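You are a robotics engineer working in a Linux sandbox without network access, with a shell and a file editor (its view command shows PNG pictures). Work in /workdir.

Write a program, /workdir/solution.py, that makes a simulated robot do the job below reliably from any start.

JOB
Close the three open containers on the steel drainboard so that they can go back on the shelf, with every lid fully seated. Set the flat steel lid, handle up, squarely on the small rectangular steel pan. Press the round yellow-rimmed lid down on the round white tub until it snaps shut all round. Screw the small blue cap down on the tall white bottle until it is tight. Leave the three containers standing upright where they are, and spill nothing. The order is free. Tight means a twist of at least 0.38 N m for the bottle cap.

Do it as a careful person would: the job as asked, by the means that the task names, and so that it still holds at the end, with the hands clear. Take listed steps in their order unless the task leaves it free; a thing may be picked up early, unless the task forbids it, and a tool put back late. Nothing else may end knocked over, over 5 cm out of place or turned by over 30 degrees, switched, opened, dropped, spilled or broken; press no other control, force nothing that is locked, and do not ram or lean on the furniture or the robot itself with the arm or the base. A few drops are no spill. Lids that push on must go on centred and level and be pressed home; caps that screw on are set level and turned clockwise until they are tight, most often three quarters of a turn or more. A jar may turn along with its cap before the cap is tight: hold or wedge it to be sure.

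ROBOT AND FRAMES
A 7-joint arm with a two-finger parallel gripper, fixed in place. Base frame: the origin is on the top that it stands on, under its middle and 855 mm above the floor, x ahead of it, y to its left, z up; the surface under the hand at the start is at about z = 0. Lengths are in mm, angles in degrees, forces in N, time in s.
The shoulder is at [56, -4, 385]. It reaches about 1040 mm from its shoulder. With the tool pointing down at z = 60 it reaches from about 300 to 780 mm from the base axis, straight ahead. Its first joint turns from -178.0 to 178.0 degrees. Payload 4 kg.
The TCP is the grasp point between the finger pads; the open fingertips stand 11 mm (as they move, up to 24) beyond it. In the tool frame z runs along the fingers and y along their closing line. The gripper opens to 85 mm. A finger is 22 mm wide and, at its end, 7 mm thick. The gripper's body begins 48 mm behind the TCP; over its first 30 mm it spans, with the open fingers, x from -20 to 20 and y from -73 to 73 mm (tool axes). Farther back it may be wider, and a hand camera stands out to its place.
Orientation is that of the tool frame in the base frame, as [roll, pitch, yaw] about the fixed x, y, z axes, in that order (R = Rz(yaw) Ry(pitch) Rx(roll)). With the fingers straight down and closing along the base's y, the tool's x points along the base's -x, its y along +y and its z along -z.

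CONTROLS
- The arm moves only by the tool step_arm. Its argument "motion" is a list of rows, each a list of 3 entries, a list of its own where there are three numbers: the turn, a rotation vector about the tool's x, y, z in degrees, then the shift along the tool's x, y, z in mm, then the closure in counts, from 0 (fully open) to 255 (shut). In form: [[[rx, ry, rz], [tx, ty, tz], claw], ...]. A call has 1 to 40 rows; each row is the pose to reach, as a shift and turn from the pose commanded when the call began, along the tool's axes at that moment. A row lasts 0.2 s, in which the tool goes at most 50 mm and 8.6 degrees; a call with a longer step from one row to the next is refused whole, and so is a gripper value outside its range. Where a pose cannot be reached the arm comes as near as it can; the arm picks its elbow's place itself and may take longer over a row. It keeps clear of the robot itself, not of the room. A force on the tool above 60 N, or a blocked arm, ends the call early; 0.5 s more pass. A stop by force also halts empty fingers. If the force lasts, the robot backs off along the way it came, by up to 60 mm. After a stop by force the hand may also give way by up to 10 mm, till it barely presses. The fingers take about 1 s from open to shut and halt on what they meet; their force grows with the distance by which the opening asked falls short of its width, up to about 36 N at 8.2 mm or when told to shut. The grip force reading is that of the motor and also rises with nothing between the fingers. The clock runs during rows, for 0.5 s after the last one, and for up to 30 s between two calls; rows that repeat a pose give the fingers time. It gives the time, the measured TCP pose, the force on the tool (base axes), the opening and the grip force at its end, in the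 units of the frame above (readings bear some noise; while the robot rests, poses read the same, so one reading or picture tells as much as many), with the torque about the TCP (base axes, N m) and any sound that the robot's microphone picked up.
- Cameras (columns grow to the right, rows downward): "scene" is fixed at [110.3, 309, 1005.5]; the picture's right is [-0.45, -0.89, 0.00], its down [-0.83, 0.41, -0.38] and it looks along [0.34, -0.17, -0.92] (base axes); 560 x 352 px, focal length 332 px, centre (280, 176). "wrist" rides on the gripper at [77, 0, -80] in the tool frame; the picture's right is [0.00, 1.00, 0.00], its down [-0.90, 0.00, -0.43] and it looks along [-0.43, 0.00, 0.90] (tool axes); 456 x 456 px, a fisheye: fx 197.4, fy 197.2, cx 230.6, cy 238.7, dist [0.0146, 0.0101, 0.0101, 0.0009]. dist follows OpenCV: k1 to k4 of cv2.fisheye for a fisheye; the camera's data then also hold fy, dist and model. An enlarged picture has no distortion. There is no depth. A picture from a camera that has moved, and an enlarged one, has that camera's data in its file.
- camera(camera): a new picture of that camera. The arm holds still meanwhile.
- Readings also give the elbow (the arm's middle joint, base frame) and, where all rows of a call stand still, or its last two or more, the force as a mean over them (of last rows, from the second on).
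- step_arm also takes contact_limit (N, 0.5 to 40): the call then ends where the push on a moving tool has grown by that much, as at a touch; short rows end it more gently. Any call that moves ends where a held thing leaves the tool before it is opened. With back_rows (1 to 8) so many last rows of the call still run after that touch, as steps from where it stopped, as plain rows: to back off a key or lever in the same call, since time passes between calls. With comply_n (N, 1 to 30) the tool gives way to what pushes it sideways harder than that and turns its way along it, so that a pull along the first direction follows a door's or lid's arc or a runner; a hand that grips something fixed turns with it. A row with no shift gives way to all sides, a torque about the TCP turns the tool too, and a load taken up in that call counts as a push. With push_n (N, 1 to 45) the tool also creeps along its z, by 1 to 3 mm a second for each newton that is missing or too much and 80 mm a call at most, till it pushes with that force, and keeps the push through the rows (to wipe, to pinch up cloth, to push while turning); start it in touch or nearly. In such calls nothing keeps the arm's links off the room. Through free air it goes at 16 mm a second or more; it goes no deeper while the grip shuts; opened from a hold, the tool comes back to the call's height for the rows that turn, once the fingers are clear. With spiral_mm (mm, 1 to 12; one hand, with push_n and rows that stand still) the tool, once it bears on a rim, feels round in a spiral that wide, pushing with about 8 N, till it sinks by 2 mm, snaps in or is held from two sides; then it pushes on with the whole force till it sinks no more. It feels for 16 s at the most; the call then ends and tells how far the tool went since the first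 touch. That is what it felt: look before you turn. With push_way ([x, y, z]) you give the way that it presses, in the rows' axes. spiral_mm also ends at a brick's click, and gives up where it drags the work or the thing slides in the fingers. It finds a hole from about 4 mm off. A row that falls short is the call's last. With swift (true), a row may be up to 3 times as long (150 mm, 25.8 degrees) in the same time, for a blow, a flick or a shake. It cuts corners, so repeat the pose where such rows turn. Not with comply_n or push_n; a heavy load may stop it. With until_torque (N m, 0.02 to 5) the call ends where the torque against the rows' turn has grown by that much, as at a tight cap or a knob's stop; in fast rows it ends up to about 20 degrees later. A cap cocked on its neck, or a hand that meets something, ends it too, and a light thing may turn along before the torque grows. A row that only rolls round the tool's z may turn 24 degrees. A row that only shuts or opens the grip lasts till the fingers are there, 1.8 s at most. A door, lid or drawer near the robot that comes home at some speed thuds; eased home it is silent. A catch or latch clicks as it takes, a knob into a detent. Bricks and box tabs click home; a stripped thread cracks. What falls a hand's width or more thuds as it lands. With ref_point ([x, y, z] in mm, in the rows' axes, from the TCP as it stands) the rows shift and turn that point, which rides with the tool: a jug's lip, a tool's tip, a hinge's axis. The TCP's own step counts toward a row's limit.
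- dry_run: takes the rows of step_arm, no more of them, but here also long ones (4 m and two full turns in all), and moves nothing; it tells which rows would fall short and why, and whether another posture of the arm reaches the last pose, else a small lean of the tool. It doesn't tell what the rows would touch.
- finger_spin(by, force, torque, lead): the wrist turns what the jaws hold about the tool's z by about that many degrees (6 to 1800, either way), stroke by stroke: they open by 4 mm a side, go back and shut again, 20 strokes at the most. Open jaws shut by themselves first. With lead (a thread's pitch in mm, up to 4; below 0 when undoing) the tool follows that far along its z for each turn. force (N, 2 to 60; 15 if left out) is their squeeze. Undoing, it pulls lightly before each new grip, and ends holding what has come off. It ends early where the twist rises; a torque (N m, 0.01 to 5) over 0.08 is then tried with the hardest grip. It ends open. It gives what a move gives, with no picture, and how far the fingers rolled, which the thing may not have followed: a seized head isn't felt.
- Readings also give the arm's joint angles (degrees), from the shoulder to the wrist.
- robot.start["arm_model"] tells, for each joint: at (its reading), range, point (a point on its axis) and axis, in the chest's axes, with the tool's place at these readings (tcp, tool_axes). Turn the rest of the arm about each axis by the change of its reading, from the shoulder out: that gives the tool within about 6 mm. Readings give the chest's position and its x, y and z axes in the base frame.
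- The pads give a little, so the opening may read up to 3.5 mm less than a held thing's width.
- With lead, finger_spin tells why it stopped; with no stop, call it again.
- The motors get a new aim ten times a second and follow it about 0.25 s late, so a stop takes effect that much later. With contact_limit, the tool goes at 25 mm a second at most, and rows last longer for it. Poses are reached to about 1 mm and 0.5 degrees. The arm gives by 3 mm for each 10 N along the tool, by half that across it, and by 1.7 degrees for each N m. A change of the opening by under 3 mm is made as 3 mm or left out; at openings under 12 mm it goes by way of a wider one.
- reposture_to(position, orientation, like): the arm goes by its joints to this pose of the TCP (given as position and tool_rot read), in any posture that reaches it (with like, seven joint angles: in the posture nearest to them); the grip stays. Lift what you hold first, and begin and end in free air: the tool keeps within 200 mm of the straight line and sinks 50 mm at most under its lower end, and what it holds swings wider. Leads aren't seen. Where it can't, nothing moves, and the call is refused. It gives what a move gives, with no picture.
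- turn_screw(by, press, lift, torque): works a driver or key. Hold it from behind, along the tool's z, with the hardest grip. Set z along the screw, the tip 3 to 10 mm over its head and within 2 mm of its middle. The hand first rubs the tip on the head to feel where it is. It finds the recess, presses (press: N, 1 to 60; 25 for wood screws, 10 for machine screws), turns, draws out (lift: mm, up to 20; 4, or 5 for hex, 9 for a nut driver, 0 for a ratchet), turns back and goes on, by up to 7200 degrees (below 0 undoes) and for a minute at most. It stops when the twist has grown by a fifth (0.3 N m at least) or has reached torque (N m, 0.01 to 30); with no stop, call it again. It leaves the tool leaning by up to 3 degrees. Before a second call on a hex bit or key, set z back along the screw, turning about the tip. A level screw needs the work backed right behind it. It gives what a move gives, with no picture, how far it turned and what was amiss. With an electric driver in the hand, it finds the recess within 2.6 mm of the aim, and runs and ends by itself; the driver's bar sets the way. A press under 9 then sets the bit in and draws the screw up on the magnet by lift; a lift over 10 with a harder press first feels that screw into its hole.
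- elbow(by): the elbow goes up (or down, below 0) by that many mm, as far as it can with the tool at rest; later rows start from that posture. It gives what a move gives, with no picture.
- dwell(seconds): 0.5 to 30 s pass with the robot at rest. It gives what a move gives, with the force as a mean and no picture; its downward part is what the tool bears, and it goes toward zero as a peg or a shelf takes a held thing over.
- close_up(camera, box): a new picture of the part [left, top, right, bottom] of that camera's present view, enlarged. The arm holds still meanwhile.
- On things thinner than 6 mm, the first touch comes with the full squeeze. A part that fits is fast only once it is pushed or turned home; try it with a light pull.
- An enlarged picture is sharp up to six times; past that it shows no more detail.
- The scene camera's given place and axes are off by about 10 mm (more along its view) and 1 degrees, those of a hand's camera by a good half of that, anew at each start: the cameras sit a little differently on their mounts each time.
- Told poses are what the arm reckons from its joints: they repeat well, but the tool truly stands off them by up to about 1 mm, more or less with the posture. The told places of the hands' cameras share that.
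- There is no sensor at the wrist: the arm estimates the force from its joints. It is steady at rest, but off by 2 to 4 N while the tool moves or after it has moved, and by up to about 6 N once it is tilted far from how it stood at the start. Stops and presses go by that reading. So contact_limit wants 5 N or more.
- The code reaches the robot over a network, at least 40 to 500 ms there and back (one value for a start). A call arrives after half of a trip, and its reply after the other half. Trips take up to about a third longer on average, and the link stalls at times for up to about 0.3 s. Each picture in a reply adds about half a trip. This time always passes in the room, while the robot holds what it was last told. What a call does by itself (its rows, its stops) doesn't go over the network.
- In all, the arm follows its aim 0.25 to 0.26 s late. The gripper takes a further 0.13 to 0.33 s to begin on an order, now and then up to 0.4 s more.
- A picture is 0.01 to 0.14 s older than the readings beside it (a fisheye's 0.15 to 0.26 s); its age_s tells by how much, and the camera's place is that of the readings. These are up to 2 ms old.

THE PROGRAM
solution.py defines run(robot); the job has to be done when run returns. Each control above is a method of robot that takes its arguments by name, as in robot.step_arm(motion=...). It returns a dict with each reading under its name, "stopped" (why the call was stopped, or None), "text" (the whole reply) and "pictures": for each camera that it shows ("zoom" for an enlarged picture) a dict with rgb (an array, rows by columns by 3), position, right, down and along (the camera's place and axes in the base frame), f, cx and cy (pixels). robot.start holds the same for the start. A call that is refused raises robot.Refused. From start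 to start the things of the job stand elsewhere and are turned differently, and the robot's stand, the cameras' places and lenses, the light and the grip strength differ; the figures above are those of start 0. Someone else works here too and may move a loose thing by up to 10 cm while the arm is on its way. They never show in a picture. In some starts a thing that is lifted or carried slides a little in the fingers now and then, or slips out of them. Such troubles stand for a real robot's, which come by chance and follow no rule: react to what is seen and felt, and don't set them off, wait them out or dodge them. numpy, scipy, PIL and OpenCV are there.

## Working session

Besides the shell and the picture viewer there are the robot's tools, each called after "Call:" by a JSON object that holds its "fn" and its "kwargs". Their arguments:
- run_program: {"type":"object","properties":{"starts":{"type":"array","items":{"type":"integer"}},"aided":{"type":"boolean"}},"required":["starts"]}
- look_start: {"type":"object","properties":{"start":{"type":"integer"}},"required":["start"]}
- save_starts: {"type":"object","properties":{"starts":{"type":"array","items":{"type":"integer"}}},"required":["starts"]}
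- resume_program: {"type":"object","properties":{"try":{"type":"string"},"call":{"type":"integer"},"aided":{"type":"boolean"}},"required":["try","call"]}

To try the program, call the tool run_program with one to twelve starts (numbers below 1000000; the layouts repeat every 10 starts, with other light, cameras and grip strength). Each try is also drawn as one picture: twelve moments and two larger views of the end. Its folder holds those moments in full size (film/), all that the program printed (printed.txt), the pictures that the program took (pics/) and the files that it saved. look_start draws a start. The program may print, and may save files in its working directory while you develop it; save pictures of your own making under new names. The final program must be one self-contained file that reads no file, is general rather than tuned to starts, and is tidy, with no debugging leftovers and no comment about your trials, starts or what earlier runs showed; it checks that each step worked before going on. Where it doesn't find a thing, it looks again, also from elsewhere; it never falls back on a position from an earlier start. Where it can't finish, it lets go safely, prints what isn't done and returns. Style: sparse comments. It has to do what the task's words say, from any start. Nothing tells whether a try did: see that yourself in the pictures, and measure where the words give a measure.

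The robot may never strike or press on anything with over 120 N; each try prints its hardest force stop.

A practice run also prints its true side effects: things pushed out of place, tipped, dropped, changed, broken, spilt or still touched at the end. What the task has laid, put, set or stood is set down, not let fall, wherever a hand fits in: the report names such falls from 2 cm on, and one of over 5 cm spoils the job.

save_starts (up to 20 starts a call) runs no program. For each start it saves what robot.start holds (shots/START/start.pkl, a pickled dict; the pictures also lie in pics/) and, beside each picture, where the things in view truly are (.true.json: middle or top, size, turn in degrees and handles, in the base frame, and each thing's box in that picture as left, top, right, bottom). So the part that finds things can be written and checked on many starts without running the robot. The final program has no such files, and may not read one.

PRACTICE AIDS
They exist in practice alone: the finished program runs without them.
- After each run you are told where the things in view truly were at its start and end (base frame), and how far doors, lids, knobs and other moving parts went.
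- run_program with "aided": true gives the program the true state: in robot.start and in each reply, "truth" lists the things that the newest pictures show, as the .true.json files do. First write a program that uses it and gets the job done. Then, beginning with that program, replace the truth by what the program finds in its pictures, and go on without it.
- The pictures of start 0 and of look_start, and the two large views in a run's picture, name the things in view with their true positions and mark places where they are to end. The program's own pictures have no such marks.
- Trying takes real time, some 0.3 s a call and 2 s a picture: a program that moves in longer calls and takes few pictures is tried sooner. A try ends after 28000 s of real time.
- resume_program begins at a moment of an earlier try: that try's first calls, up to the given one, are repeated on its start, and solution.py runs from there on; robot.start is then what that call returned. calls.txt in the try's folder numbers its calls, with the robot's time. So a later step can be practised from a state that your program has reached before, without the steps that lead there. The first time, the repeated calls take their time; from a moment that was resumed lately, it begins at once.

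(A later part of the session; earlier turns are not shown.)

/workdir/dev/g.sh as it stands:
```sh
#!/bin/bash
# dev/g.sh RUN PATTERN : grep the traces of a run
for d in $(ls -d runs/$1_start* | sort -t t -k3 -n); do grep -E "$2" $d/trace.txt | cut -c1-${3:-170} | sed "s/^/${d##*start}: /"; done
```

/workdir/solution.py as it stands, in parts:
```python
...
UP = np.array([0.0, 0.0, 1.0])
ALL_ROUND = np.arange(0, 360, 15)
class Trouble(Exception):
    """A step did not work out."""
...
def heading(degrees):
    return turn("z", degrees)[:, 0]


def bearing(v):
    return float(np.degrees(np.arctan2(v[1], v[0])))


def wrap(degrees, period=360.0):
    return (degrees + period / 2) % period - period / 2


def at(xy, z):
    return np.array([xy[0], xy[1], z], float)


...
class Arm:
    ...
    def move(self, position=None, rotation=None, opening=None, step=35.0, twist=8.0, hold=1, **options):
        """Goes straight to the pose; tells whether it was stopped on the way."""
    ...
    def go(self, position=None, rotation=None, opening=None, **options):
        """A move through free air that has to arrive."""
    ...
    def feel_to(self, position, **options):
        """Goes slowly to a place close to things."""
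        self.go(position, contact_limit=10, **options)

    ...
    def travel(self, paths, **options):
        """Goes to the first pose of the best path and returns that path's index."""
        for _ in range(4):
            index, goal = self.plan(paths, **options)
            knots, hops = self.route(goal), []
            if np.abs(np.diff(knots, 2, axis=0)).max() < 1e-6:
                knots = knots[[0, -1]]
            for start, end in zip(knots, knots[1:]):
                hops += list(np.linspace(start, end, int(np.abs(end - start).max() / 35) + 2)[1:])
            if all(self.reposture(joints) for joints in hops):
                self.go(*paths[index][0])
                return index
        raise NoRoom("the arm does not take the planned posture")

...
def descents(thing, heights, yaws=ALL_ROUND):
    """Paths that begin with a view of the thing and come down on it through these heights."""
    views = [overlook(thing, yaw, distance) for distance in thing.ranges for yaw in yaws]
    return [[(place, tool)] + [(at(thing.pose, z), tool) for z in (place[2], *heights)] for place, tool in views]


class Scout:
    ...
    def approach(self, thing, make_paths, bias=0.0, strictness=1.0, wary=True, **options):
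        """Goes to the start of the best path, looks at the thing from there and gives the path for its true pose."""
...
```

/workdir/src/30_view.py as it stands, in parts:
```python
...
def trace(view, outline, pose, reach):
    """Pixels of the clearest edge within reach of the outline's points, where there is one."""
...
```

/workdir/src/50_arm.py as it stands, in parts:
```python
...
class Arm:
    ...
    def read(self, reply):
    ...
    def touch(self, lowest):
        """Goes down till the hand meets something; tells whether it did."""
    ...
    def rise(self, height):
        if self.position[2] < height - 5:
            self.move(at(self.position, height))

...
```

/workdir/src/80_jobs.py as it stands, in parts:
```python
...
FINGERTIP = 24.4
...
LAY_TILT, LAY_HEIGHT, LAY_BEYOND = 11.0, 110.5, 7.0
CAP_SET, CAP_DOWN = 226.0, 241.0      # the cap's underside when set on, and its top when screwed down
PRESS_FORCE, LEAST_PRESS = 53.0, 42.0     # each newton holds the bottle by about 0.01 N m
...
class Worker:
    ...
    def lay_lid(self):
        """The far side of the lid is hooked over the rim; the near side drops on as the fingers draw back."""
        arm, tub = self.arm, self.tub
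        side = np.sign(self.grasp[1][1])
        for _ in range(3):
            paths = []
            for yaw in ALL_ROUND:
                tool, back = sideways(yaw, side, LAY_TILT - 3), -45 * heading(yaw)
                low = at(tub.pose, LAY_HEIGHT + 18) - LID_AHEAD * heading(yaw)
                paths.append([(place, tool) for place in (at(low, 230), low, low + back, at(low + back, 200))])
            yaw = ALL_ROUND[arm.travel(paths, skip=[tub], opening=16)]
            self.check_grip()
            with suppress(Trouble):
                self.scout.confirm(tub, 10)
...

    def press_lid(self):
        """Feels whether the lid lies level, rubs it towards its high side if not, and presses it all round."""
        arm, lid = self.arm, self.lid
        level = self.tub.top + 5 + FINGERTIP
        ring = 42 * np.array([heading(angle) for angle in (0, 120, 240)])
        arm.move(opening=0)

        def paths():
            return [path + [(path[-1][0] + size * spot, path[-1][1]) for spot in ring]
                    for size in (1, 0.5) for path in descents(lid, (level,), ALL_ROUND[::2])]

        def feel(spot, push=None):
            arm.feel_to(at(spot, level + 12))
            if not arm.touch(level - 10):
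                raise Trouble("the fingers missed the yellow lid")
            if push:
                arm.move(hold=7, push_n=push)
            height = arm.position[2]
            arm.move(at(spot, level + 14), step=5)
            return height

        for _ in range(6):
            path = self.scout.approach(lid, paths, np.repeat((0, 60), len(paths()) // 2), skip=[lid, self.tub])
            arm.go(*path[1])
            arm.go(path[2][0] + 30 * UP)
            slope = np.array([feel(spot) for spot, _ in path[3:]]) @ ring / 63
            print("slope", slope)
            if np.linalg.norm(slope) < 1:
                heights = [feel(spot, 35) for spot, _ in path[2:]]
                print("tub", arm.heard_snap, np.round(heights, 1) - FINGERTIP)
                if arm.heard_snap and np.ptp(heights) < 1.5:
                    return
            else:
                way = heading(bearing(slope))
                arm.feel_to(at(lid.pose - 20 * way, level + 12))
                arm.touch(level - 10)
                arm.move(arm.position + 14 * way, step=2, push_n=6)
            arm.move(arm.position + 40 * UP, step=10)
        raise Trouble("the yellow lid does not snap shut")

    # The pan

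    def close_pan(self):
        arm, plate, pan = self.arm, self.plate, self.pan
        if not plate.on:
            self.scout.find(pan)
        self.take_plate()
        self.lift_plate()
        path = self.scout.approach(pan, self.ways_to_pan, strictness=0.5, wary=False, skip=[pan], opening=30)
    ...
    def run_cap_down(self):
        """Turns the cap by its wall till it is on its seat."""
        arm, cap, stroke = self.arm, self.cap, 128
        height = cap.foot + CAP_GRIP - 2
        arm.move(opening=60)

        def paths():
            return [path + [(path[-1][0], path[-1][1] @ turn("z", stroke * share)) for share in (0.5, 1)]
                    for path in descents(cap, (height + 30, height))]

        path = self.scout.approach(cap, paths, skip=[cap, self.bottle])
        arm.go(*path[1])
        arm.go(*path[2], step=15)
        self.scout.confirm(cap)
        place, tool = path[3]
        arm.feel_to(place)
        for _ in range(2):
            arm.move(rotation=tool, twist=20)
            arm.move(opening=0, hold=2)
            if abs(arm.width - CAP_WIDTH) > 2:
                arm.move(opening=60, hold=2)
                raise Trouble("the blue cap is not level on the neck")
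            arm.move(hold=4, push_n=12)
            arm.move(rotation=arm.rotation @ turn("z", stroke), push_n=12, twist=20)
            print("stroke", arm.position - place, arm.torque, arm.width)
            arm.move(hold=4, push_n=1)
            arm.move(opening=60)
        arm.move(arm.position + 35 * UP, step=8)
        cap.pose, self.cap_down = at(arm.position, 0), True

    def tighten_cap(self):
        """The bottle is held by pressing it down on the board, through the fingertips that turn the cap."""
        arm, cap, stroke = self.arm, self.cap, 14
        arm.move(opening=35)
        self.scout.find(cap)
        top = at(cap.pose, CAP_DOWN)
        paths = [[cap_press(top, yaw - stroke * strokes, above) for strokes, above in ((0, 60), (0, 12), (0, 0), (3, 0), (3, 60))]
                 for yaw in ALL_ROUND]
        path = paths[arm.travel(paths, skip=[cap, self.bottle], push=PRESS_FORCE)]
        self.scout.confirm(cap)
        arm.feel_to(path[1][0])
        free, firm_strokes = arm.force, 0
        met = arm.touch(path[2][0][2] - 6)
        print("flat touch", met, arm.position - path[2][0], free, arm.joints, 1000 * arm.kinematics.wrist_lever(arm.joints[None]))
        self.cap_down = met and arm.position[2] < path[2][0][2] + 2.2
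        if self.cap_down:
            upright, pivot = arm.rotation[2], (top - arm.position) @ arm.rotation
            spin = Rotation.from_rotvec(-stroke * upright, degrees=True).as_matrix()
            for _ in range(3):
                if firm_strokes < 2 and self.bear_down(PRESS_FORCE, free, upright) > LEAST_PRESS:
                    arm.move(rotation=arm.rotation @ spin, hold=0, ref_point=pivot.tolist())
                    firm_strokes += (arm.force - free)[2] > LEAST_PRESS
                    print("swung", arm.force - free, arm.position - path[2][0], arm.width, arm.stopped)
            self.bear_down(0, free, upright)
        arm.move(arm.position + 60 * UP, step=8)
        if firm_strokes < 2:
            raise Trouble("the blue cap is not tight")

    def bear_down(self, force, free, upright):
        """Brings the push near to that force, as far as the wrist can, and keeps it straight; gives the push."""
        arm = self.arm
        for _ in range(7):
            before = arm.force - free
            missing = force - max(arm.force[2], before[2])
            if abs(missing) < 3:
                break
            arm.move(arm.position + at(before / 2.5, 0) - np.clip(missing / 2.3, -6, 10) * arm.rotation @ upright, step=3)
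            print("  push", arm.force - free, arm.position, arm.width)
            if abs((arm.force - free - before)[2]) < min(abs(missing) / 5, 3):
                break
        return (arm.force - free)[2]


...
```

Call:
{"fn": "run_program", "kwargs": {"starts": [32,37,25,31,33,34,35,39,1007,1008,1009,1016], "aided": true}}

```text
start 32: the program ran to its end; ended at 767 s after 439 calls; force stops 0; side effects: none; picture: runs/048_start32/film.png
truly, at the start (base frame, mm): steel pan lid middle [244.0, 455.0, 18.0], turned -101.0 degrees; sixth size steel pan middle [564.0, 412.0, 33.0], turned 114.0 degrees; soda crystals tub middle [445.0, 181.0, 54.0], turned 57.0 degrees; pot detergent bottle middle [581.0, 68.0, 119.0], turned -91.0 degrees
truly, at the end (base frame, mm): steel pan lid middle [565.0, 413.0, 83.0], turned -67.0 degrees; sixth size steel pan middle [564.0, 412.0, 33.0], turned 114.0 degrees; soda crystals tub middle [526.0, 192.0, 54.0], turned 60.0 degrees; pot detergent bottle middle [585.0, 68.0, 119.0], turned -100.0 degrees; bottle cap middle [585.0, 68.0, 232.0], turned -74.0 degrees; lid middle [526.0, 192.0, 107.0], turned -87.0 degrees; left mixer hot tap middle [635.0, -280.0, 158.0], turned to 0.0 degrees (shut 0.0, open 120.0); left swing spout middle [573.0, -332.0, 201.0], turned to -38.0 degrees (shut -70.0, open 70.0)
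truly, parts that move: left swing spout turns from -70 (shut) to 70 (open) degrees: -38 at the start, -38 to -38 on the way, -38 at the end; left mixer hot tap turns from 0 (shut) to 120 (open) degrees: 0 at the start, 0 to 0 on the way, 0 at the end
All three containers are closed. | calls 439 time 766.9 cpu 71

start 37: the program ran to its end; ended at 729 s after 407 calls; force stops 0; side effects: none; picture: runs/048_start37/film.png
truly, at the start (base frame, mm): steel pan lid middle [197.0, 383.0, 18.0], turned 98.0 degrees; sixth size steel pan middle [499.0, 377.0, 33.0], turned -83.0 degrees; soda crystals tub middle [519.0, 202.0, 54.0], turned 87.0 degrees; pot detergent bottle middle [543.0, 38.0, 119.0], turned 51.0 degrees; left swing spout middle [523.0, -332.0, 201.0], turned to -38.0 degrees (shut -70.0, open 70.0); lid middle [393.0, -20.0, 5.0], turned -90.0 degrees; left mixer hot tap middle [585.0, -280.0, 158.0], turned to 0.0 degrees (shut 0.0, open 120.0)
truly, at the end (base frame, mm): steel pan lid middle [498.0, 376.0, 83.0], turned -83.0 degrees; sixth size steel pan middle [499.0, 377.0, 33.0], turned -83.0 degrees; soda crystals tub middle [516.0, 200.0, 54.0], turned 88.0 degrees; pot detergent bottle middle [540.0, 38.0, 119.0], turned 43.0 degrees; bottle cap middle [540.0, 38.0, 232.0], turned -75.0 degrees; lid middle [516.0, 200.0, 107.0], turned -90.0 degrees; left mixer hot tap middle [585.0, -280.0, 158.0], turned to 0.0 degrees (shut 0.0, open 120.0); left swing spout middle [523.0, -332.0, 201.0], turned to -38.0 degrees (shut -70.0, open 70.0)
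truly, parts that move: left swing spout turns from -70 (shut) to 70 (open) degrees: -38 at the start, -38 to -38 on the way, -38 at the end; left mixer hot tap turns from 0 (shut) to 120 (open) degrees: 0 at the start, 0 to 0 on the way, 0 at the end
All three containers are closed. | calls 407 time 728.2 cpu 71

start 25: the program ran to its end; ended at 968 s after 522 calls; force stops 0; side effects: none; picture: runs/048_start25/film.png
truly, at the start (base frame, mm): steel pan lid middle [205.0, 372.0, 18.0], turned 6.0 degrees; sixth size steel pan middle [433.0, 446.0, 33.0], turned 170.0 degrees; soda crystals tub middle [551.0, 271.0, 54.0], turned -6.0 degrees; pot detergent bottle middle [569.0, 41.0, 119.0], turned 168.0 degrees
truly, at the end (base frame, mm): steel pan lid middle [433.0, 447.0, 83.0], turned 170.0 degrees; sixth size steel pan middle [433.0, 446.0, 33.0], turned 170.0 degrees; soda crystals tub middle [535.0, 276.0, 54.0], turned -3.0 degrees; pot detergent bottle middle [572.0, 42.0, 119.0], turned 154.0 degrees; bottle cap middle [572.0, 42.0, 232.0], turned -55.0 degrees; lid middle [535.0, 276.0, 106.0], turned 179.0 degrees; left mixer hot tap middle [635.0, -280.0, 158.0], turned to 0.0 degrees (shut 0.0, open 120.0); left swing spout middle [573.0, -332.0, 201.0], turned to -38.0 degrees (shut -70.0, open 70.0)
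truly, parts that move: left swing spout turns from -70 (shut) to 70 (open) degrees: -38 at the start, -38 to -38 on the way, -38 at the end; left mixer hot tap turns from 0 (shut) to 120 (open) degrees: 0 at the start, 0 to 0 on the way, 0 at the end; left mixer cold tap turns from 0 (shut) to 120 (open) degrees: 0 at the start, 0 to 0 on the way, 0 at the end
the arm was stopped: stopped in row 1: the force on | the steel lid is no longer in its place | All three containers are closed. | calls 522 time 967.5 cpu 79

start 31: the program ran to its end; ended at 670 s after 383 calls; force stops 0; side effects: none; picture: runs/048_start31/film.png
truly, at the start (base frame, mm): steel pan lid middle [184.0, 315.0, 18.0], turned -96.0 degrees; sixth size steel pan middle [520.0, 347.0, 33.0], turned 23.0 degrees; soda crystals tub middle [597.0, 137.0, 54.0], turned 22.0 degrees; pot detergent bottle middle [346.0, 81.0, 119.0], turned -157.0 degrees
truly, at the end (base frame, mm): steel pan lid middle [520.0, 347.0, 83.0], turned 23.0 degrees; sixth size steel pan middle [520.0, 347.0, 33.0], turned 23.0 degrees; soda crystals tub middle [589.0, 139.0, 54.0], turned 25.0 degrees; pot detergent bottle middle [342.0, 82.0, 119.0], turned -175.0 degrees; bottle cap middle [342.0, 82.0, 232.0], turned -38.0 degrees; lid middle [589.0, 139.0, 107.0], turned -87.0 degrees
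truly, parts that move: left swing spout turns from -70 (shut) to 70 (open) degrees: -38 at the start, -38 to -38 on the way, -38 at the end; left mixer hot tap turns from 0 (shut) to 120 (open) degrees: 0 at the start, 0 to 0 on the way, 0 at the end
All three containers are closed. | calls 383 time 670.2 cpu 63

start 33: the program ran to its end; ended at 851 s after 404 calls; force stops 0; side effects: none; picture: runs/048_start33/film.png
truly, at the start (base frame, mm): steel pan lid middle [197.0, 435.0, 18.0], turned -126.0 degrees; sixth size steel pan middle [535.0, 425.0, 33.0], turned 176.0 degrees; soda crystals tub middle [428.0, 129.0, 54.0], turned 135.0 degrees; pot detergent bottle middle [558.0, -62.0, 119.0], turned -177.0 degrees; bottle cap middle [280.0, 230.0, 9.0], turned -90.0 degrees
truly, at the end (base frame, mm): steel pan lid middle [535.0, 426.0, 83.0], turned 176.0 degrees; sixth size steel pan middle [535.0, 425.0, 33.0], turned 176.0 degrees; pot detergent bottle middle [557.0, -57.0, 119.0], turned 159.0 degrees; bottle cap middle [557.0, -57.0, 232.0], turned -121.0 degrees; lid middle [429.0, 128.0, 106.0], turned -72.0 degrees; left mixer hot tap middle [635.0, -280.0, 158.0], turned to 0.0 degrees (shut 0.0, open 120.0); left swing spout middle [573.0, -332.0, 201.0], turned to -38.0 degrees (shut -70.0, open 70.0)
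truly, parts that move: left swing spout turns from -70 (shut) to 70 (open) degrees: -38 at the start, -38 to -38 on the way, -38 at the end; left mixer hot tap turns from 0 (shut) to 120 (open) degrees: 0 at the start, 0 to 0 on the way, 0 at the end
All three containers are closed. | calls 404 time 850.1 cpu 69

start 34: the program ran to its end; ended at 689 s after 410 calls; force stops 0; side effects: none; picture: runs/048_start34/film.png
truly, at the start (base frame, mm): steel pan lid middle [180.0, 363.0, 18.0], turned 3.0 degrees; sixth size steel pan middle [450.0, 437.0, 33.0], turned -117.0 degrees; soda crystals tub middle [418.0, 172.0, 54.0], turned -2.0 degrees; pot detergent bottle middle [550.0, 43.0, 119.0], turned -61.0 degrees; left swing spout middle [573.0, -332.0, 201.0], turned to -38.0 degrees (shut -70.0, open 70.0); left mixer hot tap middle [635.0, -280.0, 158.0], turned to 0.0 degrees (shut 0.0, open 120.0); lid middle [400.0, 9.0, 5.0], turned -90.0 degrees
truly, at the end (base frame, mm): steel pan lid middle [450.0, 438.0, 83.0], turned -117.0 degrees; sixth size steel pan middle [450.0, 437.0, 33.0], turned -117.0 degrees; soda crystals tub middle [418.0, 170.0, 54.0], turned -1.0 degrees; pot detergent bottle middle [550.0, 43.0, 119.0], turned -72.0 degrees; bottle cap middle [550.0, 43.0, 232.0], turned -122.0 degrees; lid middle [418.0, 170.0, 106.0], turned -80.0 degrees; left mixer hot tap middle [635.0, -280.0, 158.0], turned to 0.0 degrees (shut 0.0, open 120.0); left swing spout middle [573.0, -332.0, 201.0], turned to -38.0 degrees (shut -70.0, open 70.0)
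truly, parts that move: left swing spout turns from -70 (shut) to 70 (open) degrees: -38 at the start, -38 to -38 on the way, -38 at the end; left mixer hot tap turns from 0 (shut) to 120 (open) degrees: 0 at the start, 0 to 0 on the way, 0 at the end; left mixer cold tap turns from 0 (shut) to 120 (open) degrees: 0 at the start, 0 to 0 on the way, 0 at the end
All three containers are closed. | calls 410 time 688.6 cpu 67

start 35: the program ran to its end; ended at 861 s after 438 calls; force stops 0; side effects: none; picture: runs/048_start35/film.png
truly, at the start (base frame, mm): steel pan lid middle [205.0, 372.0, 18.0], turned 6.0 degrees; sixth size steel pan middle [433.0, 446.0, 33.0], turned 170.0 degrees; soda crystals tub middle [551.0, 271.0, 54.0], turned -6.0 degrees; pot detergent bottle middle [569.0, 41.0, 119.0], turned 168.0 degrees
truly, at the end (base frame, mm): steel pan lid middle [434.0, 446.0, 83.0], turned 169.0 degrees; soda crystals tub middle [540.0, 275.0, 54.0], turned -4.0 degrees; pot detergent bottle middle [572.0, 47.0, 119.0], turned 152.0 degrees; bottle cap middle [572.0, 47.0, 232.0], turned -86.0 degrees; lid middle [539.0, 275.0, 107.0], turned -147.0 degrees; left mixer hot tap middle [635.0, -280.0, 158.0], turned to 0.0 degrees (shut 0.0, open 120.0); left swing spout middle [573.0, -332.0, 201.0], turned to -38.0 degrees (shut -70.0, open 70.0)
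truly, parts that move: left swing spout turns from -70 (shut) to 70 (open) degrees: -38 at the start, -38 to -38 on the way, -38 at the end; left mixer hot tap turns from 0 (shut) to 120 (open) degrees: 0 at the start, 0 to 0 on the way, 0 at the end; left mixer cold tap turns from 0 (shut) to 120 (open) degrees: 0 at the start, 0 to 0 on the way, 0 at the end
All three containers are closed. | calls 437 time 860.6 cpu 71

start 39: the program ran to its end; ended at 935 s after 482 calls; force stops 0; side effects: none; picture: runs/048_start39/film.png
truly, at the start (base frame, mm): steel pan lid middle [385.0, 153.0, 18.0], turned 69.0 degrees; sixth size steel pan middle [559.0, -30.0, 33.0], turned 20.0 degrees; soda crystals tub middle [383.0, -192.0, 54.0], turned 167.0 degrees; pot detergent bottle middle [291.0, -390.0, 119.0], turned -92.0 degrees; bottle cap middle [290.0, -35.0, 9.0], turned -135.0 degrees
truly, at the end (base frame, mm): steel pan lid middle [560.0, -29.0, 83.0], turned 19.0 degrees; sixth size steel pan middle [559.0, -30.0, 33.0], turned 20.0 degrees; soda crystals tub middle [383.0, -185.0, 54.0], turned 167.0 degrees; pot detergent bottle middle [293.0, -390.0, 119.0], turned -104.0 degrees; bottle cap middle [293.0, -390.0, 232.0], turned -95.0 degrees; lid middle [383.0, -185.0, 107.0], turned 121.0 degrees; left mixer hot tap middle [180.0, -647.0, 158.0], turned to 0.0 degrees (shut 0.0, open 120.0); left swing spout middle [100.0, -640.0, 201.0], turned to -38.0 degrees (shut -70.0, open 70.0)
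truly, parts that move: left swing spout turns from -70 (shut) to 70 (open) degrees: -38 at the start, -38 to -38 on the way, -38 at the end; left mixer hot tap turns from 0 (shut) to 120 (open) degrees: 0 at the start, 0 to 0 on the way, 0 at the end
the arm was stopped: stopped in row 8: the held thi | All three containers are closed. | calls 480 time 934.5 cpu 74

start 1007: the program ran to its end; ended at 1233 s after 735 calls; force stops 0; side effects: none; picture: runs/048_start1007/film.png
truly, at the start (base frame, mm): steel pan lid middle [197.0, 383.0, 18.0], turned 98.0 degrees; sixth size steel pan middle [499.0, 377.0, 33.0], turned -83.0 degrees; soda crystals tub middle [519.0, 202.0, 54.0], turned 87.0 degrees; pot detergent bottle middle [543.0, 38.0, 119.0], turned 51.0 degrees; left swing spout middle [523.0, -332.0, 201.0], turned to -38.0 degrees (shut -70.0, open 70.0); left mixer hot tap middle [585.0, -280.0, 158.0], turned to 0.0 degrees (shut 0.0, open 120.0); lid middle [393.0, -20.0, 5.0], turned -90.0 degrees; left mixer cold tap middle [585.0, -480.0, 158.0], turned to 0.0 degrees (shut 0.0, open 120.0)
truly, at the end (base frame, mm): steel pan lid middle [499.0, 378.0, 83.0], turned -83.0 degrees; sixth size steel pan middle [499.0, 377.0, 33.0], turned -83.0 degrees; soda crystals tub middle [508.0, 212.0, 54.0], turned 87.0 degrees; pot detergent bottle middle [543.0, 47.0, 119.0], turned 36.0 degrees; bottle cap middle [543.0, 47.0, 232.0], turned -25.0 degrees; lid middle [508.0, 212.0, 107.0], turned 172.0 degrees; left mixer hot tap middle [585.0, -280.0, 158.0], turned to 0.0 degrees (shut 0.0, open 120.0); left swing spout middle [523.0, -332.0, 201.0], turned to -38.0 degrees (shut -70.0, open 70.0)
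truly, parts that move: left swing spout turns from -70 (shut) to 70 (open) degrees: -38 at the start, -38 to -38 on the way, -38 at the end; left mixer hot tap turns from 0 (shut) to 120 (open) degrees: 0 at the start, 0 to 0 on the way, 0 at the end; left mixer cold tap turns from 0 (shut) to 120 (open) degrees: 0 at the start, 0 to 0 on the way, 0 at the end
the yellow lid does not snap shut | the steel lid is not where it was seen | All three containers are closed. | calls 735 time 1232.6 cpu 106

start 1008: the program ran to its end; ended at 678 s after 403 calls; force stops 0; side effects: none; picture: runs/048_start1008/film.png
truly, at the start (base frame, mm): steel pan lid middle [391.0, 233.0, 18.0], turned 10.0 degrees; sixth size steel pan middle [633.0, -90.0, 33.0], turned 130.0 degrees; soda crystals tub middle [457.0, -180.0, 54.0], turned -111.0 degrees; pot detergent bottle middle [374.0, -366.0, 119.0], turned 30.0 degrees
truly, at the end (base frame, mm): steel pan lid middle [634.0, -91.0, 83.0], turned -50.0 degrees; soda crystals tub middle [457.0, -179.0, 54.0], turned -111.0 degrees; pot detergent bottle middle [371.0, -367.0, 119.0], turned 20.0 degrees; bottle cap middle [371.0, -367.0, 232.0], turned -78.0 degrees; lid middle [457.0, -179.0, 107.0], turned 118.0 degrees; left mixer hot tap middle [216.0, -612.0, 158.0], turned to 0.0 degrees (shut 0.0, open 120.0); left swing spout middle [136.0, -605.0, 201.0], turned to -38.0 degrees (shut -70.0, open 70.0)
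truly, parts that move: left swing spout turns from -70 (shut) to 70 (open) degrees: -38 at the start, -38 to -38 on the way, -38 at the end; left mixer hot tap turns from 0 (shut) to 120 (open) degrees: 0 at the start, 0 to 0 on the way, 0 at the end
All three containers are closed. | calls 403 time 677.7 cpu 69

start 1009: the program ran to its end; ended at 708 s after 432 calls; force stops 1, the hardest at 60 N; side effects: none; picture: runs/048_start1009/film.png
truly, at the start (base frame, mm): steel pan lid middle [385.0, 153.0, 18.0], turned 69.0 degrees; sixth size steel pan middle [559.0, -30.0, 33.0], turned 20.0 degrees; soda crystals tub middle [383.0, -192.0, 54.0], turned 167.0 degrees; pot detergent bottle middle [291.0, -390.0, 119.0], turned -92.0 degrees; lid middle [224.0, -271.0, 5.0], turned -135.0 degrees; left swing spout middle [100.0, -640.0, 201.0], turned to -38.0 degrees (shut -70.0, open 70.0); left mixer hot tap middle [180.0, -647.0, 158.0], turned to 0.0 degrees (shut 0.0, open 120.0); bottle cap middle [290.0, -35.0, 9.0], turned -135.0 degrees
truly, at the end (base frame, mm): steel pan lid middle [559.0, -29.0, 83.0], turned 20.0 degrees; sixth size steel pan middle [559.0, -30.0, 33.0], turned 20.0 degrees; soda crystals tub middle [384.0, -192.0, 54.0], turned 167.0 degrees; pot detergent bottle middle [293.0, -388.0, 119.0], turned -108.0 degrees; bottle cap middle [293.0, -388.0, 232.0], turned -116.0 degrees; lid middle [384.0, -192.0, 106.0], turned 120.0 degrees; left mixer hot tap middle [180.0, -647.0, 158.0], turned to 0.0 degrees (shut 0.0, open 120.0); left swing spout middle [100.0, -640.0, 201.0], turned to -38.0 degrees (shut -70.0, open 70.0)
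truly, parts that move: left swing spout turns from -70 (shut) to 70 (open) degrees: -38 at the start, -38 to -38 on the way, -38 at the end; left mixer hot tap turns from 0 (shut) to 120 (open) degrees: 0 at the start, 0 to 0 on the way, 0 at the end; left mixer cold tap turns from 0 (shut) to 120 (open) degrees: 0 at the start, 0 to 0 on the way, 0 at the end
All three containers are closed. | calls 431 time 707.7 cpu 73

start 1016: the program ran to its end; ended at 882 s after 426 calls; force stops 0; side effects: none; picture: runs/048_start1016/film.png
truly, at the start (base frame, mm): steel pan lid middle [121.0, 349.0, 18.0], turned 54.0 degrees; sixth size steel pan middle [543.0, 432.0, 33.0], turned -29.0 degrees; soda crystals tub middle [394.0, 219.0, 54.0], turned -178.0 degrees; pot detergent bottle middle [544.0, 170.0, 119.0], turned 141.0 degrees; left swing spout middle [573.0, -332.0, 201.0], turned to -38.0 degrees (shut -70.0, open 70.0)
truly, at the end (base frame, mm): steel pan lid middle [543.0, 431.0, 83.0], turned 151.0 degrees; sixth size steel pan middle [543.0, 432.0, 33.0], turned -29.0 degrees; soda crystals tub middle [446.0, 285.0, 54.0], turned -178.0 degrees; pot detergent bottle middle [546.0, 171.0, 119.0], turned 133.0 degrees; bottle cap middle [546.0, 171.0, 232.0], turned -60.0 degrees; lid middle [446.0, 285.0, 106.0], turned -75.0 degrees
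truly, parts that move: left swing spout turns from -70 (shut) to 70 (open) degrees: -38 at the start, -38 to -38 on the way, -38 at the end; left mixer hot tap turns from 0 (shut) to 120 (open) degrees: 0 at the start, 0 to 0 on the way, 0 at the end
All three containers are closed. | calls 426 time 881.4 cpu 76
```

```bash
cd /workdir && for s in 25 39; do echo "== $s"; grep -B7 -A3 -m1 "^Trouble" runs/048_start$s/trace.txt | cut -c1-200; done; echo == 1007; sed -n '/lay_lid/,/take_plate/p' runs/048_start1007/trace.txt | cut -c1-130 | head -64; echo == 1009; grep -A22 "tighten_cap$" runs/048_start1009/trace.txt | cut -c1-170;  dev/g.sh 048 '!! moved' 120 | grep -E '^(32|1016)'
```

```text
== 25
[232] t425 press_lid
  [239] t438 sight yellow lid r30 ok sc 0.59 sh 0.85 err [0.3 0.1 0. ] z 110.0 tilt 3 cam 251
slope [ 0.2 -0.2  0. ]
  [260] step_arm ['heard: snap'] None [551.1, 272.6, 133.9] 0.0
  press [550.9 272.5 135.8] [ 0.2  0.1 -1.9] [-8.2 -6.2 27.8]
  press [592.6 272.4 134.4] [ 8.   2.4 -0.1] [-2.6 -3.8 25.8]
  [268] step_arm [] stopped in row 1: the force on the tool changed by as much as was asked; the commanded pose now lies on the ro [583.4, 272.9, 134.8] 0.0
Trouble: the arm was stopped: stopped in row 1: the force on the tool changed by as much as was asked; the commanded pose now lies on the row's line, as far along as the tool got
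[270] t507 take_stock
  !! moved soda crystals tub [550.0, 271.0, 54.0] [538.0, 275.0, 54.0]
  [277] t520 sight bottle r30 ok sc 0.58 sh 0.96 err [0.2 0.  0. ] z 119.0 tilt 0 cam 298
== 39
  press [ 361.  -220.2  136.1] [ 0.  -0.7 -0.8] [-4.3  5.4 30.4]
tub True [111.  111.1 111.1 110.9]
  [279] t559 sight pan r30 ok sc 0.45 sh 0.92 err [-0.4  1.1 -0.4] z 33.0 tilt 0 cam 245
[279] t559 take_plate
  [284] t567 sight steel lid r30 ok sc 0.46 sh 0.98 err [-0.2  0.2  0.5] z 18.0 tilt 0 cam 163
  [289] t577 sight steel lid r12 ok sc 0.21 sh 0.70 err [-0.7 -0.5  0.5] z 18.0 tilt 0 cam 61
  [294] step_arm [] stopped in row 8: the held thing left the tool; the commanded pose is now the measured one [385.1, 153.3, 140.9] 0.0
Trouble: the arm was stopped: stopped in row 8: the held thing left the tool; the commanded pose is now the measured one
[298] t596 take_stock
  [303] t605 sight bottle r30 ok sc 0.60 sh 1.00 err [ 1.1 -0.2 -0. ] z 119.0 tilt 0 cam 298
  [310] t617 sight yellow lid r30 ok sc 0.60 sh 1.00 err [0.4 0.4 0. ] z 107.0 tilt 0 cam 251
== 1007
[162] t289 lay_lid
  [174] t311 sight tub r12 ok sc 0.35 sh 0.78 err [-1.9 -0.5 -0. ] z 54.0 tilt 0 cam 230
  [175] in hand yellow lid: shift [-1.4 -0.5  4.7] tilt 10 true 10 err [ 1.4 -0.   1.4] w 9.1
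  [177] in hand yellow lid: shift [-1.8 -0.5  5. ] tilt 11 true 11 err [0.6 0.3 1.5] w 9.1
  !! moved soda crystals tub [519.0, 202.0, 54.0] [510.0, 210.0, 54.0]
  == laid [ 11.3   1.4 110. ] tilt 6 tub moved [-12.   -0.7   0. ]
[185] t327 press_lid
  [193] t340 sight yellow lid r30 ok sc 0.60 sh 1.00 err [-0.9  2.6 -0. ] z 110.0 tilt 6 cam 250
  bottle strayed?
  [201] t349 sight bottle r30 ok sc 0.59 sh 0.96 err [ 0.1  1.8 -0. ] z 119.0 tilt 0 cam 298
  [208] t359 sight yellow lid r30 ok sc 0.61 sh 1.00 err [-0.9  2.5 -0. ] z 110.0 tilt 6 cam 251
slope [-2.2  0.8  0. ]
  [232] t406 sight yellow lid r30 ok sc 0.61 sh 1.00 err [-1.1  2.9  0. ] z 110.0 tilt 6 cam 251
  bottle strayed?
  [239] t413 sight bottle r30 ok sc 0.59 sh 0.97 err [ 0.   1.9 -0. ] z 119.0 tilt 0 cam 298
  [244] t420 sight yellow lid r30 ok sc 0.61 sh 1.00 err [-0.9  3.   0. ] z 110.0 tilt 6 cam 251
slope [-1.8  0.8  0. ]
  [269] t467 sight yellow lid r30 ok sc 0.61 sh 1.00 err [-0.9  2.3 -0. ] z 110.0 tilt 5 cam 251
  bottle strayed?
  [276] t474 sight bottle r30 ok sc 0.59 sh 0.96 err [ 0.   1.9 -0. ] z 119.0 tilt 0 cam 298
  [283] t483 sight yellow lid r30 ok sc 0.61 sh 1.00 err [-0.8  2.1  0. ] z 110.0 tilt 5 cam 252
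slope [-1.6  1.2  0. ]
  [309] t532 sight yellow lid r30 ok sc 0.61 sh 1.00 err [-0.8  2.3 -0. ] z 110.0 tilt 5 cam 251
  bottle strayed?
  [317] t540 sight bottle r30 ok sc 0.59 sh 0.97 err [ 0.3  1.7 -0. ] z 119.0 tilt 0 cam 298
  [322] t547 sight yellow lid r30 ok sc 0.61 sh 0.99 err [-0.6  2.3 -0. ] z 110.0 tilt 5 cam 251
slope [-2.  1.  0.]
  [348] t595 sight yellow lid r30 ok sc 0.61 sh 1.00 err [-0.9  1.9  0. ] z 110.0 tilt 5 cam 252
  bottle strayed?
  [354] t602 sight bottle r30 ok sc 0.59 sh 0.98 err [ 0.7  1.8 -0. ] z 119.0 tilt 0 cam 298
  [361] t610 sight yellow lid r30 ok sc 0.61 sh 1.00 err [-0.7  2.  -0. ] z 110.0 tilt 5 cam 251
slope [-1.9  1.   0. ]
  [385] t657 sight yellow lid r30 ok sc 0.61 sh 1.00 err [-0.1  1.8 -0. ] z 110.0 tilt 4 cam 251
  bottle strayed?
  [391] t663 sight bottle r30 ok sc 0.59 sh 0.98 err [ 0.6  1.9 -0. ] z 119.0 tilt 0 cam 298
  [398] t672 sight yellow lid r30 ok sc 0.61 sh 0.97 err [ 0.   1.9 -0. ] z 110.0 tilt 4 cam 251
slope [-1.2  1.4  0. ]
  [418] step_arm ['heard: snap'] None [514.9, 205.9, 174.1] 0.0
Trouble: the yellow lid does not snap shut
[420] t716 take_stock
  [423] t720 sight bottle r30 ok sc 0.59 sh 0.99 err [ 1.   1.9 -0. ] z 119.0 tilt 0 cam 298
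  [428] t726 sight yellow lid r30 ok sc 0.61 sh 1.00 err [0.4 1.4 0. ] z 107.0 tilt 0 cam 252
  [433] t731 sight pan r30 ok sc 0.39 sh 0.82 err [-0.2  1.9 -0.3] z 33.0 tilt 0 cam 245
  [439] t741 sight blue cap r30 ok sc 0.61 sh 1.00 err [-1.2 -0.5 -0. ] z 9.0 tilt 0 cam 128
  [444] t746 sight steel lid r30 ok sc 0.40 sh 0.96 err [-1.4  0.1 -0.1] z 18.0 tilt 0 cam 163
[444] t746 press_lid
  [452] t758 sight yellow lid r30 ok sc 0.60 sh 1.00 err [-0.5  1.8  0. ] z 107.0 tilt 0 cam 251
  bottle strayed?
  [459] t767 sight bottle r30 ok sc 0.58 sh 0.98 err [ 0.1  1.6 -0. ] z 119.0 tilt 0 cam 298
  [464] t774 sight yellow lid r30 ok sc 0.61 sh 1.00 err [-0.3  1.6  0. ] z 107.0 tilt 0 cam 251
slope [0.1 0.1 0. ]
  press [510.  212.3 136.3] [ 0.5 -0.3 -0.6] [-5.4 -4.1 30.2]
  press [551.7 212.9 136.3] [ 5.1  0.7 -0.3] [-1.7 -3.  28.3]
  press [488.9 248.9 136.2] [ 0.4  0.1 -0.5] [-4.5 -4.5 29.5]
  press [489.  176.1 136.2] [ 0.3  0.  -0.4] [-7.6 -3.9 30.3]
tub True [111.3 111.6 111.3 111.4]
  [502] t857 sight pan r30 ok sc 0.41 sh 0.78 err [-0.6  1.5 -0.1] z 33.0 tilt 0 cam 245
[502] t857 take_plate
== 1009
[394] t652 tighten_cap
  [403] t665 sight blue cap r30 ok sc 0.61 sh 1.00 err [ 1.7 -0.4 -0. ] z 232.0 tilt 0 cam 352
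  [411] t678 sight blue cap r12 ok sc 0.59 sh 0.93 err [-1.8 -0.6 -0. ] z 232.0 tilt 0 cam 315
flat touch True [-0.4 -0.   0.8] [-1.8  0.5  0.3] [-137.3   93.1  -75.9   95.7    5.1   54.8  100.7] [245.8]
  push [-0.4  0.4 20.2] [ 272.7 -398.9  255.3] 35.3
  push [-0.9 -0.4 39.7] [ 272.1 -398.9  254.5] 35.3
  push [-1.  -0.9 49.7] [ 272.  -398.9  254.2] 35.3
  push [-1.  -0.7 50. ] [ 271.9 -398.9  254.1] 35.3
swung [-3.5 -2.3 52.3] [-1.9  5.2 -1.1] 34.7 None
  [420] step_arm [] stopped in row 2: the force on the tool passed its limit at 60 N (the readings are from after the stop); the c [274.9, -386.0, 255.0] 33.3
swung [-1.7 -3.2  6. ] [ 1.7 12.9 -0.1] 33.3 stopped in row 2: the force on the tool passed its limit at 60 N (the readings are from after the stop); the commanded pose i
  push [-3.5 -4.2 26.5] [ 274.2 -386.5  254.3] 35.6
  push [-4.7 -3.8 48.2] [ 272.7 -388.   253.3] 36.1
  push [-0.1 -4.1 52.4] [ 272.1 -388.4  253.1] 36.1
swung [-2.7  0.5 47.4] [ 0.6 20.  -2.1] 33.6 None
  push [ 0.5  0.2 35.6] [ 273.7 -379.   253.3] 33.3
  push [ 0.   2.3 22. ] [ 273.8 -379.7  253.6] 32.5
  push [ 2.2  1.7 10.9] [ 273.5 -380.6  254.1] 31.6
  [428] step_arm [] stopped in row 3: the held thing left the tool; the commanded pose is now the measured one [273.4, -382.5, 254.5] 34.7
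  push [ 1.1 -2.3  1.1] [ 273.5 -379.7  258.9] 34.7
  !! moved pot detergent bottle [292.0, -393.0, 119.0] [293.0, -388.0, 119.0]
  == tighten_cap: turned 263 cap [293.0, -388.0, 232.0] tilt 0 bottle [293.0, -388.0] yaw -108.0
All three containers are closed.
32:   !! moved soda crystals tub [445.0, 181.0, 54.0] [537.0, 188.0, 54.0]
32:   !! moved soda crystals tub [537.0, 187.0, 54.0] [526.0, 192.0, 54.0]
1016:   !! moved soda crystals tub [394.0, 219.0, 54.0] [447.0, 288.0, 54.0]
1016:   !! moved soda crystals tub [447.0, 288.0, 54.0] [445.0, 285.0, 54.0]
```

```bash
cd /workdir && dev/g.sh 048 '  press ' 110 | grep -E '^(25|31|35|34):'; dev/g.sh 048 'tighten_cap: ' 50 | tr '\n' ' '
```

```text
25:   press [550.9 272.5 135.8] [ 0.2  0.1 -1.9] [-8.2 -6.2 27.8]
25:   press [592.6 272.4 134.4] [ 8.   2.4 -0.1] [-2.6 -3.8 25.8]
25:   press [537.6 274.4 134.8] [ 0.4  0.2 -0.7] [-7.2 -5.5 28.7]
25:   press [580.4 275.  134.7] [ 5.3  1.6 -0.5] [-3.9 -4.7 27. ]
25:   press [517.6 311.8 134.6] [ 1.4  2.  -0.2] [-7.  -4.8 28.1]
25:   press [517.  238.2 134.7] [ 0.6  0.  -0.8] [-6.8 -4.9 29.2]
31:   press [597.1 134.5 136.3] [ 0.1  0.  -0.6] [-9.  -1.8 28.9]
31:   press [638.2 134.7 136.5] [ 4.3  1.  -0.3] [-6.2 -2.3 27.5]
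31:   press [576.2 171.1 136.3] [ 1.   0.7 -0.5] [-8.8 -3.2 28.8]
31:   press [575.6  97.9 136.4] [ 0.8 -0.2 -0.7] [-8.5 -4.2 28.8]
34:   press [417.7 169.3 136.2] [ 0.2  0.1 -2. ] [-5.8 -4.3 29.3]
34:   press [459.2 169.3 134.9] [ 5.2  0.8 -0.7] [-2.8 -2.2 29.2]
34:   press [396.  205.7 134.8] [ 0.3  0.2 -0.6] [-6.5 -3.6 29.8]
34:   press [396.1 132.8 134.8] [ 0.1 -0.3 -0.9] [-6.9 -0.9 30.1]
35:   press [547.1 269.9 135.7] [ 0.4  0.4 -0.3] [-8.1 -6.3 28.5]
35:   press [588.6 269.7 135.8] [ 5.5  2.3 -0.4] [-3.8 -3.3 27.3]
35:   press [526.4 306.  135.8] [ 0.7  1.1 -0.4] [-9.3 -6.6 28.7]
35:   press [526.3 233.3 135.9] [ 0.5  0.  -0.8] [-8.  -4.7 29.3]
25:   == tighten_cap: turned 265 cap [572.0, 42.0, 232 31:   == tighten_cap: turned 263 cap [342.0, 82.0, 232 32:   == tighten_cap: turned 262 cap [585.0, 68.0, 232 33:   == tighten_cap: turned 262 cap [557.0, -57.0, 23 34:   == tighten_cap: turned 260 cap [550.0, 43.0, 232 35:   == tighten_cap: turned 265 cap [572.0, 47.0, 232 37:   == tighten_cap: turned 262 cap [540.0, 38.0, 232 39:   == tighten_cap: turned 268 cap [293.0, -390.0, 2 1007:   == tighten_cap: turned 266 cap [543.0, 47.0, 232 1008:   == tighten_cap: turned 263 cap [371.0, -367.0, 2 1009:   == tighten_cap: turned 263 cap [293.0, -388.0, 2 1016:   == tighten_cap: turned 263 cap [546.0, 171.0, 23 
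```

```bash
cd /workdir && python - <<'E'
import glob,re
for f in sorted(glob.glob('runs/04[2578]_*/trace.txt'),key=lambda f:int(f.split('start')[1].split('/')[0])%10):
    t=open(f).read()
    m=re.findall(r'== (set_cap|run_cap_down|tighten_cap): turned (\d+).*yaw ([-\d.]+)',t)
    if len(m)<3: continue
    m=m[-3:]; w=lambda a:(a+180)%360-180
    sw=re.findall(r'swung \[([^\]]*)\]',t); lev=re.findall(r'flat touch.*\[([\d.]+)\]',t)
    wd=re.findall(r'swung \[[^\]]*\] \[[^\]]*\] ([\d.]+)',t)
    print(f[5:-10].replace('_start',' '),'run',m[1][1],'b',w(float(m[0][2])-float(m[1][2])),'| tight',m[2][1],'b',w(float(m[1][2])-float(m[2][2])),'P',[round(float(s.split()[2])) for s in sw],wd,lev[-1])
E
```

```text
047 30 run 250 b 7.0 | tight 264 b 9.0 P [49, 49] ['36.0', '37.1'] 238.6
042 40 run 245 b 13.0 | tight 264 b 8.0 P [47, 45] ['36.0', '34.8'] 185.7
047 20 run 248 b 8.0 | tight 265 b 1.0 P [49, 50] ['35.8', '33.6'] 286.9
045 41 run 247 b 9.0 | tight 257 b 17.0 P [47, 50] ['34.7', '34.7'] 224.9
047 41 run 248 b 8.0 | tight 263 b 11.0 P [49, 49] ['35.5', '35.5'] 239.5
042 41 run 248 b 8.0 | tight 264 b 10.0 P [47, 49] ['35.1', '35.5'] 256.3
048 31 run 245 b 11.0 | tight 263 b 7.0 P [47, 48] ['36.0', '33.5'] 224.8
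047 1021 run 247 b 8.0 | tight 264 b 9.0 P [52, 49] ['35.6', '34.4'] 229.2
042 42 run 247 b 7.0 | tight 262 b 9.0 P [50, 48] ['45.2', '37.3'] 242.9
045 42 run 243 b 13.0 | tight 262 b 6.0 P [47, 45] ['35.3', '36.0'] 114.
042 22 run 249 b 6.0 | tight 265 b 8.0 P [50, 49] ['42.8', '35.6'] 242.5
048 32 run 248 b 7.0 | tight 262 b 2.0 P [45, 47] ['35.5', '35.5'] 296.8
042 43 run 249 b 8.0 | tight 264 b 5.0 P [50, 42] ['35.5', '35.5'] 75.7
045 3 run 250 b 6.0 | tight 268 b 6.0 P [46, 46] ['35.6', '34.4'] 113.3
048 33 run 249 b 7.0 | tight 262 b 17.0 P [43, 42, 44] ['44.9', '36.8', '45.1'] 261.6
047 23 run 251 b 3.0 | tight 266 b 7.0 P [52, 50] ['32.4', '33.1'] 213.3
047 24 run 244 b 13.0 | tight 263 b 2.0 P [49, 49] ['35.7', '34.3'] 274.3
048 34 run 247 b 7.0 | tight 260 b 4.0 P [42, 47] ['29.2', '32.9'] 280.5
042 44 run 249 b 7.0 | tight 270 b 5.0 P [54, 53] ['35.5', '34.3'] 261.4
042 45 run 246 b 10.0 | tight 264 b 8.0 P [51, 52] ['35.2', '36.0'] 269.
045 45 run 250 b 6.0 | tight 270 b 6.0 P [50, 47] ['35.2', '35.6'] 74.3
048 35 run 250 b 7.0 | tight 265 b 9.0 P [51, 54] ['36.0', '34.0'] 261.9
048 25 run 247 b 8.0 | tight 265 b 7.0 P [52, 50] ['36.4', '38.0'] 263.3
047 45 run 249 b 7.0 | tight 269 b 5.0 P [51, 47] ['35.6', '34.8'] 96.1
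047 26 run 249 b 8.0 | tight 264 b 9.0 P [52, 50] ['36.4', '37.2'] 221.8
048 1016 run 249 b 8.0 | tight 263 b 0.0 P [51, 54] ['27.6', '32.4'] 231.2
042 46 run 250 b 6.0 | tight 270 b 16.0 P [48, 4, 52] ['35.6', '34.7', '35.3'] 279.7
048 1007 run 251 b 5.0 | tight 266 b 9.0 P [52, 51] ['36.0', '37.2'] 262.
048 37 run 250 b 6.0 | tight 262 b 2.0 P [48, 52] ['28.6', '34.0'] 264.9
042 47 run 251 b 4.0 | tight 268 b 9.0 P [51, 50] ['36.3', '37.5'] 247.4
042 48 run 244 b 10.0 | tight 264 b 7.0 P [50, 50] ['35.5', '35.2'] 248.1
047 38 run 246 b 10.0 | tight 266 b 5.0 P [48, 46] ['35.6', '34.5'] 172.3
048 1008 run 246 b 10.0 | tight 263 b 0.0 P [50, 47] ['36.0', '36.5'] 183.2
048 1009 run 251 b 7.0 | tight 263 b 10.0 P [52, 6, 47] ['34.7', '33.3', '33.6'] 245.8
042 49 run 251 b 4.0 | tight 264 b 15.0 P [42, 46] ['35.2', '35.5'] 306.4
048 39 run 249 b 6.0 | tight 268 b 6.0 P [50, 49] ['36.3', '34.3'] 264.2
047 49 run 248 b 8.0 | tight 264 b 1.0 P [57, 57] ['28.1', '35.2'] 245.2
045 29 run 252 b 5.0 | tight 270 b 6.0 P [49, 51] ['35.7', '34.0'] 231.2
045 49 run 248 b 9.0 | tight 270 b 4.0 P [51, 50] ['35.5', '26.8'] 274.2
```

```bash
cd /workdir && python - <<'E'
p='src/80_jobs.py'; s=open(p).read()
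old=s[s.index("    def press_lid(self):"):s.index("    # The pan")]
new='''    def press_lid(self):
        """Feels whether the lid lies level, rubs it towards its high side if not, and presses it home."""
        arm, lid = self.arm, self.lid
        ring = 42 * np.array([heading(angle) for angle in (0, 120, 240)])
        arm.move(opening=0)

        def paths():
            return [path + [(path[-1][0] + size * spot, path[-1][1]) for spot in ring]
                    for size in (1, 0.5) for path in descents(lid, (LID_TOUCH,), ALL_ROUND[::2])]

        for rub in range(7, 19, 2):
            path = self.scout.approach(lid, paths, np.repeat((0, 60), len(paths()) // 2), skip=[lid, self.tub])
            middle, *spots = (place for place, _ in path[2:])
            arm.go(*path[1])
            arm.go(middle + 30 * UP)
            slope = np.array([self.feel_lid(spot) for spot in spots]) @ ring / 63
            print("slope", slope)  # dev
            if np.linalg.norm(slope) > 1:
                way = heading(bearing(slope))
                self.feel_lid(middle - 20 * way)
                arm.move(arm.position + 14 * way, step=2, push_n=rub)
            elif self.press_all_round(middle, spots):
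                return
            arm.move(arm.position + 40 * UP, step=10)
        raise Trouble("the yellow lid does not snap shut")

    def feel_lid(self, spot):
        """Sets the fingertips on the tub's lid at this spot and gives their height."""
        arm = self.arm
        if arm.position[2] < LID_TOUCH + 10:
            arm.move(at(arm.position, LID_TOUCH + 14), step=5)
        arm.feel_to(at(spot, LID_TOUCH + 12))
        if not arm.touch(LID_TOUCH - 10):
            raise Trouble("the fingers missed the yellow lid")
        return arm.position[2]

    def press_all_round(self, middle, spots):
        """Tells whether the lid has snapped and lies equally low all round."""
        arm, heights = self.arm, []
        self.feel_lid(middle)
        light = arm.force
        arm.move(hold=7, push_n=35)
        stroke = at(arm.force - light, 0) / SIDE_STIFFNESS - 10 * UP      # a slanting push would tip the tub
        for spot in spots:
            self.feel_lid(spot)
            p0 = arm.position  # dev
            arm.move(arm.position + stroke, step=3, hold=2)
            print("  press", p0, stroke, arm.position - p0, arm.force)  # dev
            heights.append(arm.position[2])
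            arm.move(arm.position - stroke, step=3)
        print("tub", arm.heard_snap, np.round(heights, 1) - FINGERTIP)  # dev
        arm.move(arm.position + 20 * UP, step=5)
        return arm.heard_snap and np.ptp(heights) < 1.5

'''
s=s.replace(old,new)
s=s.replace('''CAP_SET, CAP_DOWN =''','''LID_TOUCH = 136.4         # height of the TCP with the shut fingers on the tub's lid
SIDE_STIFFNESS = 2.5      # of the arm, N/mm
CAP_SET, CAP_DOWN =''',1)
s=s.replace("at(before / 2.5, 0)","at(before / SIDE_STIFFNESS, 0)")
s=s.replace("arm, cap, stroke = self.arm, self.cap, 14","arm, cap, stroke = self.arm, self.cap, 12")
s=s.replace("((0, 60), (0, 12), (0, 0), (3, 0), (3, 60))","((0, 60), (0, 12), (0, 0), (4, 0), (4, 60))")
s=s.replace('''            for _ in range(3):
                if firm_strokes < 2 and''','''            for _ in range(4):
                if firm_strokes < 3 and''')
import re
s=re.sub(r'(?m)^(\s+print\("(?:plate|set|stroke|flat touch|  push|swung)".*)$',r'\1  # dev',s)
open(p,'w').write(s)
E
grep -n "print(" src/*.py | cut -c1-90; cat > dev/build.sh <<'E'
#!/bin/bash
# dev/build.sh [aided]
cd /workdir
if [ "$1" = aided ]; then cat src/*.py dev/wrap.py > solution.py; else cat src/*.py | grep -v '# dev$' > solution.py; fi
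python -c "import ast;ast.parse(open('solution.py').read())" && wc -l solution.py
E
chmod +x dev/build.sh; dev/build.sh aided
```

```text
src/70_scout.py:55:                print(f"Trouble: {trouble}")
src/80_jobs.py:53:                print(f"Trouble: {trouble}")
src/80_jobs.py:239:            print("slope", slope)  # dev
src/80_jobs.py:270:            print("  press", p0, stroke, arm.position - p0, arm.force) 
src/80_jobs.py:273:        print("tub", arm.heard_snap, np.round(heights, 1) - FINGERTIP) 
src/80_jobs.py:292:        print("plate", plate.pose - pan.pose)  # dev
src/80_jobs.py:386:            print("set", met, arm.position - place)  # dev
src/80_jobs.py:419:            print("stroke", arm.position - place, arm.torque, arm.width
src/80_jobs.py:438:        print("flat touch", met, arm.position - path[2][0], free, arm.j
src/80_jobs.py:447:                    print("swung", arm.force - free, arm.position - pat
src/80_jobs.py:462:            print("  push", arm.force - free, arm.position, arm.width) 
src/80_jobs.py:474:    print(f"Not closed: {', '.join(undone)}." if undone else "All three
1584 solution.py
```

```bash
cd /workdir && python - <<'E'
p='src/80_jobs.py'; s=open(p).read()
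s=s.replace('''        if arm.position[2] < LID_TOUCH + 10:
            arm.move(at(arm.position, LID_TOUCH + 14), step=5)
''','''        arm.rise(LID_TOUCH + 14)
''')
s=s.replace('''would tip the tub
''','''would tip the tub
        arm.move(arm.position + 12 * UP, step=3)
''')
s=s.replace('''        arm.move(arm.position + 20 * UP, step=5)
        return arm.heard_snap''','''        arm.rise(LID_TOUCH + 14)
        return arm.heard_snap''')
open(p,'w').write(s)
E
dev/build.sh aided
```

```text
1584 solution.py
```

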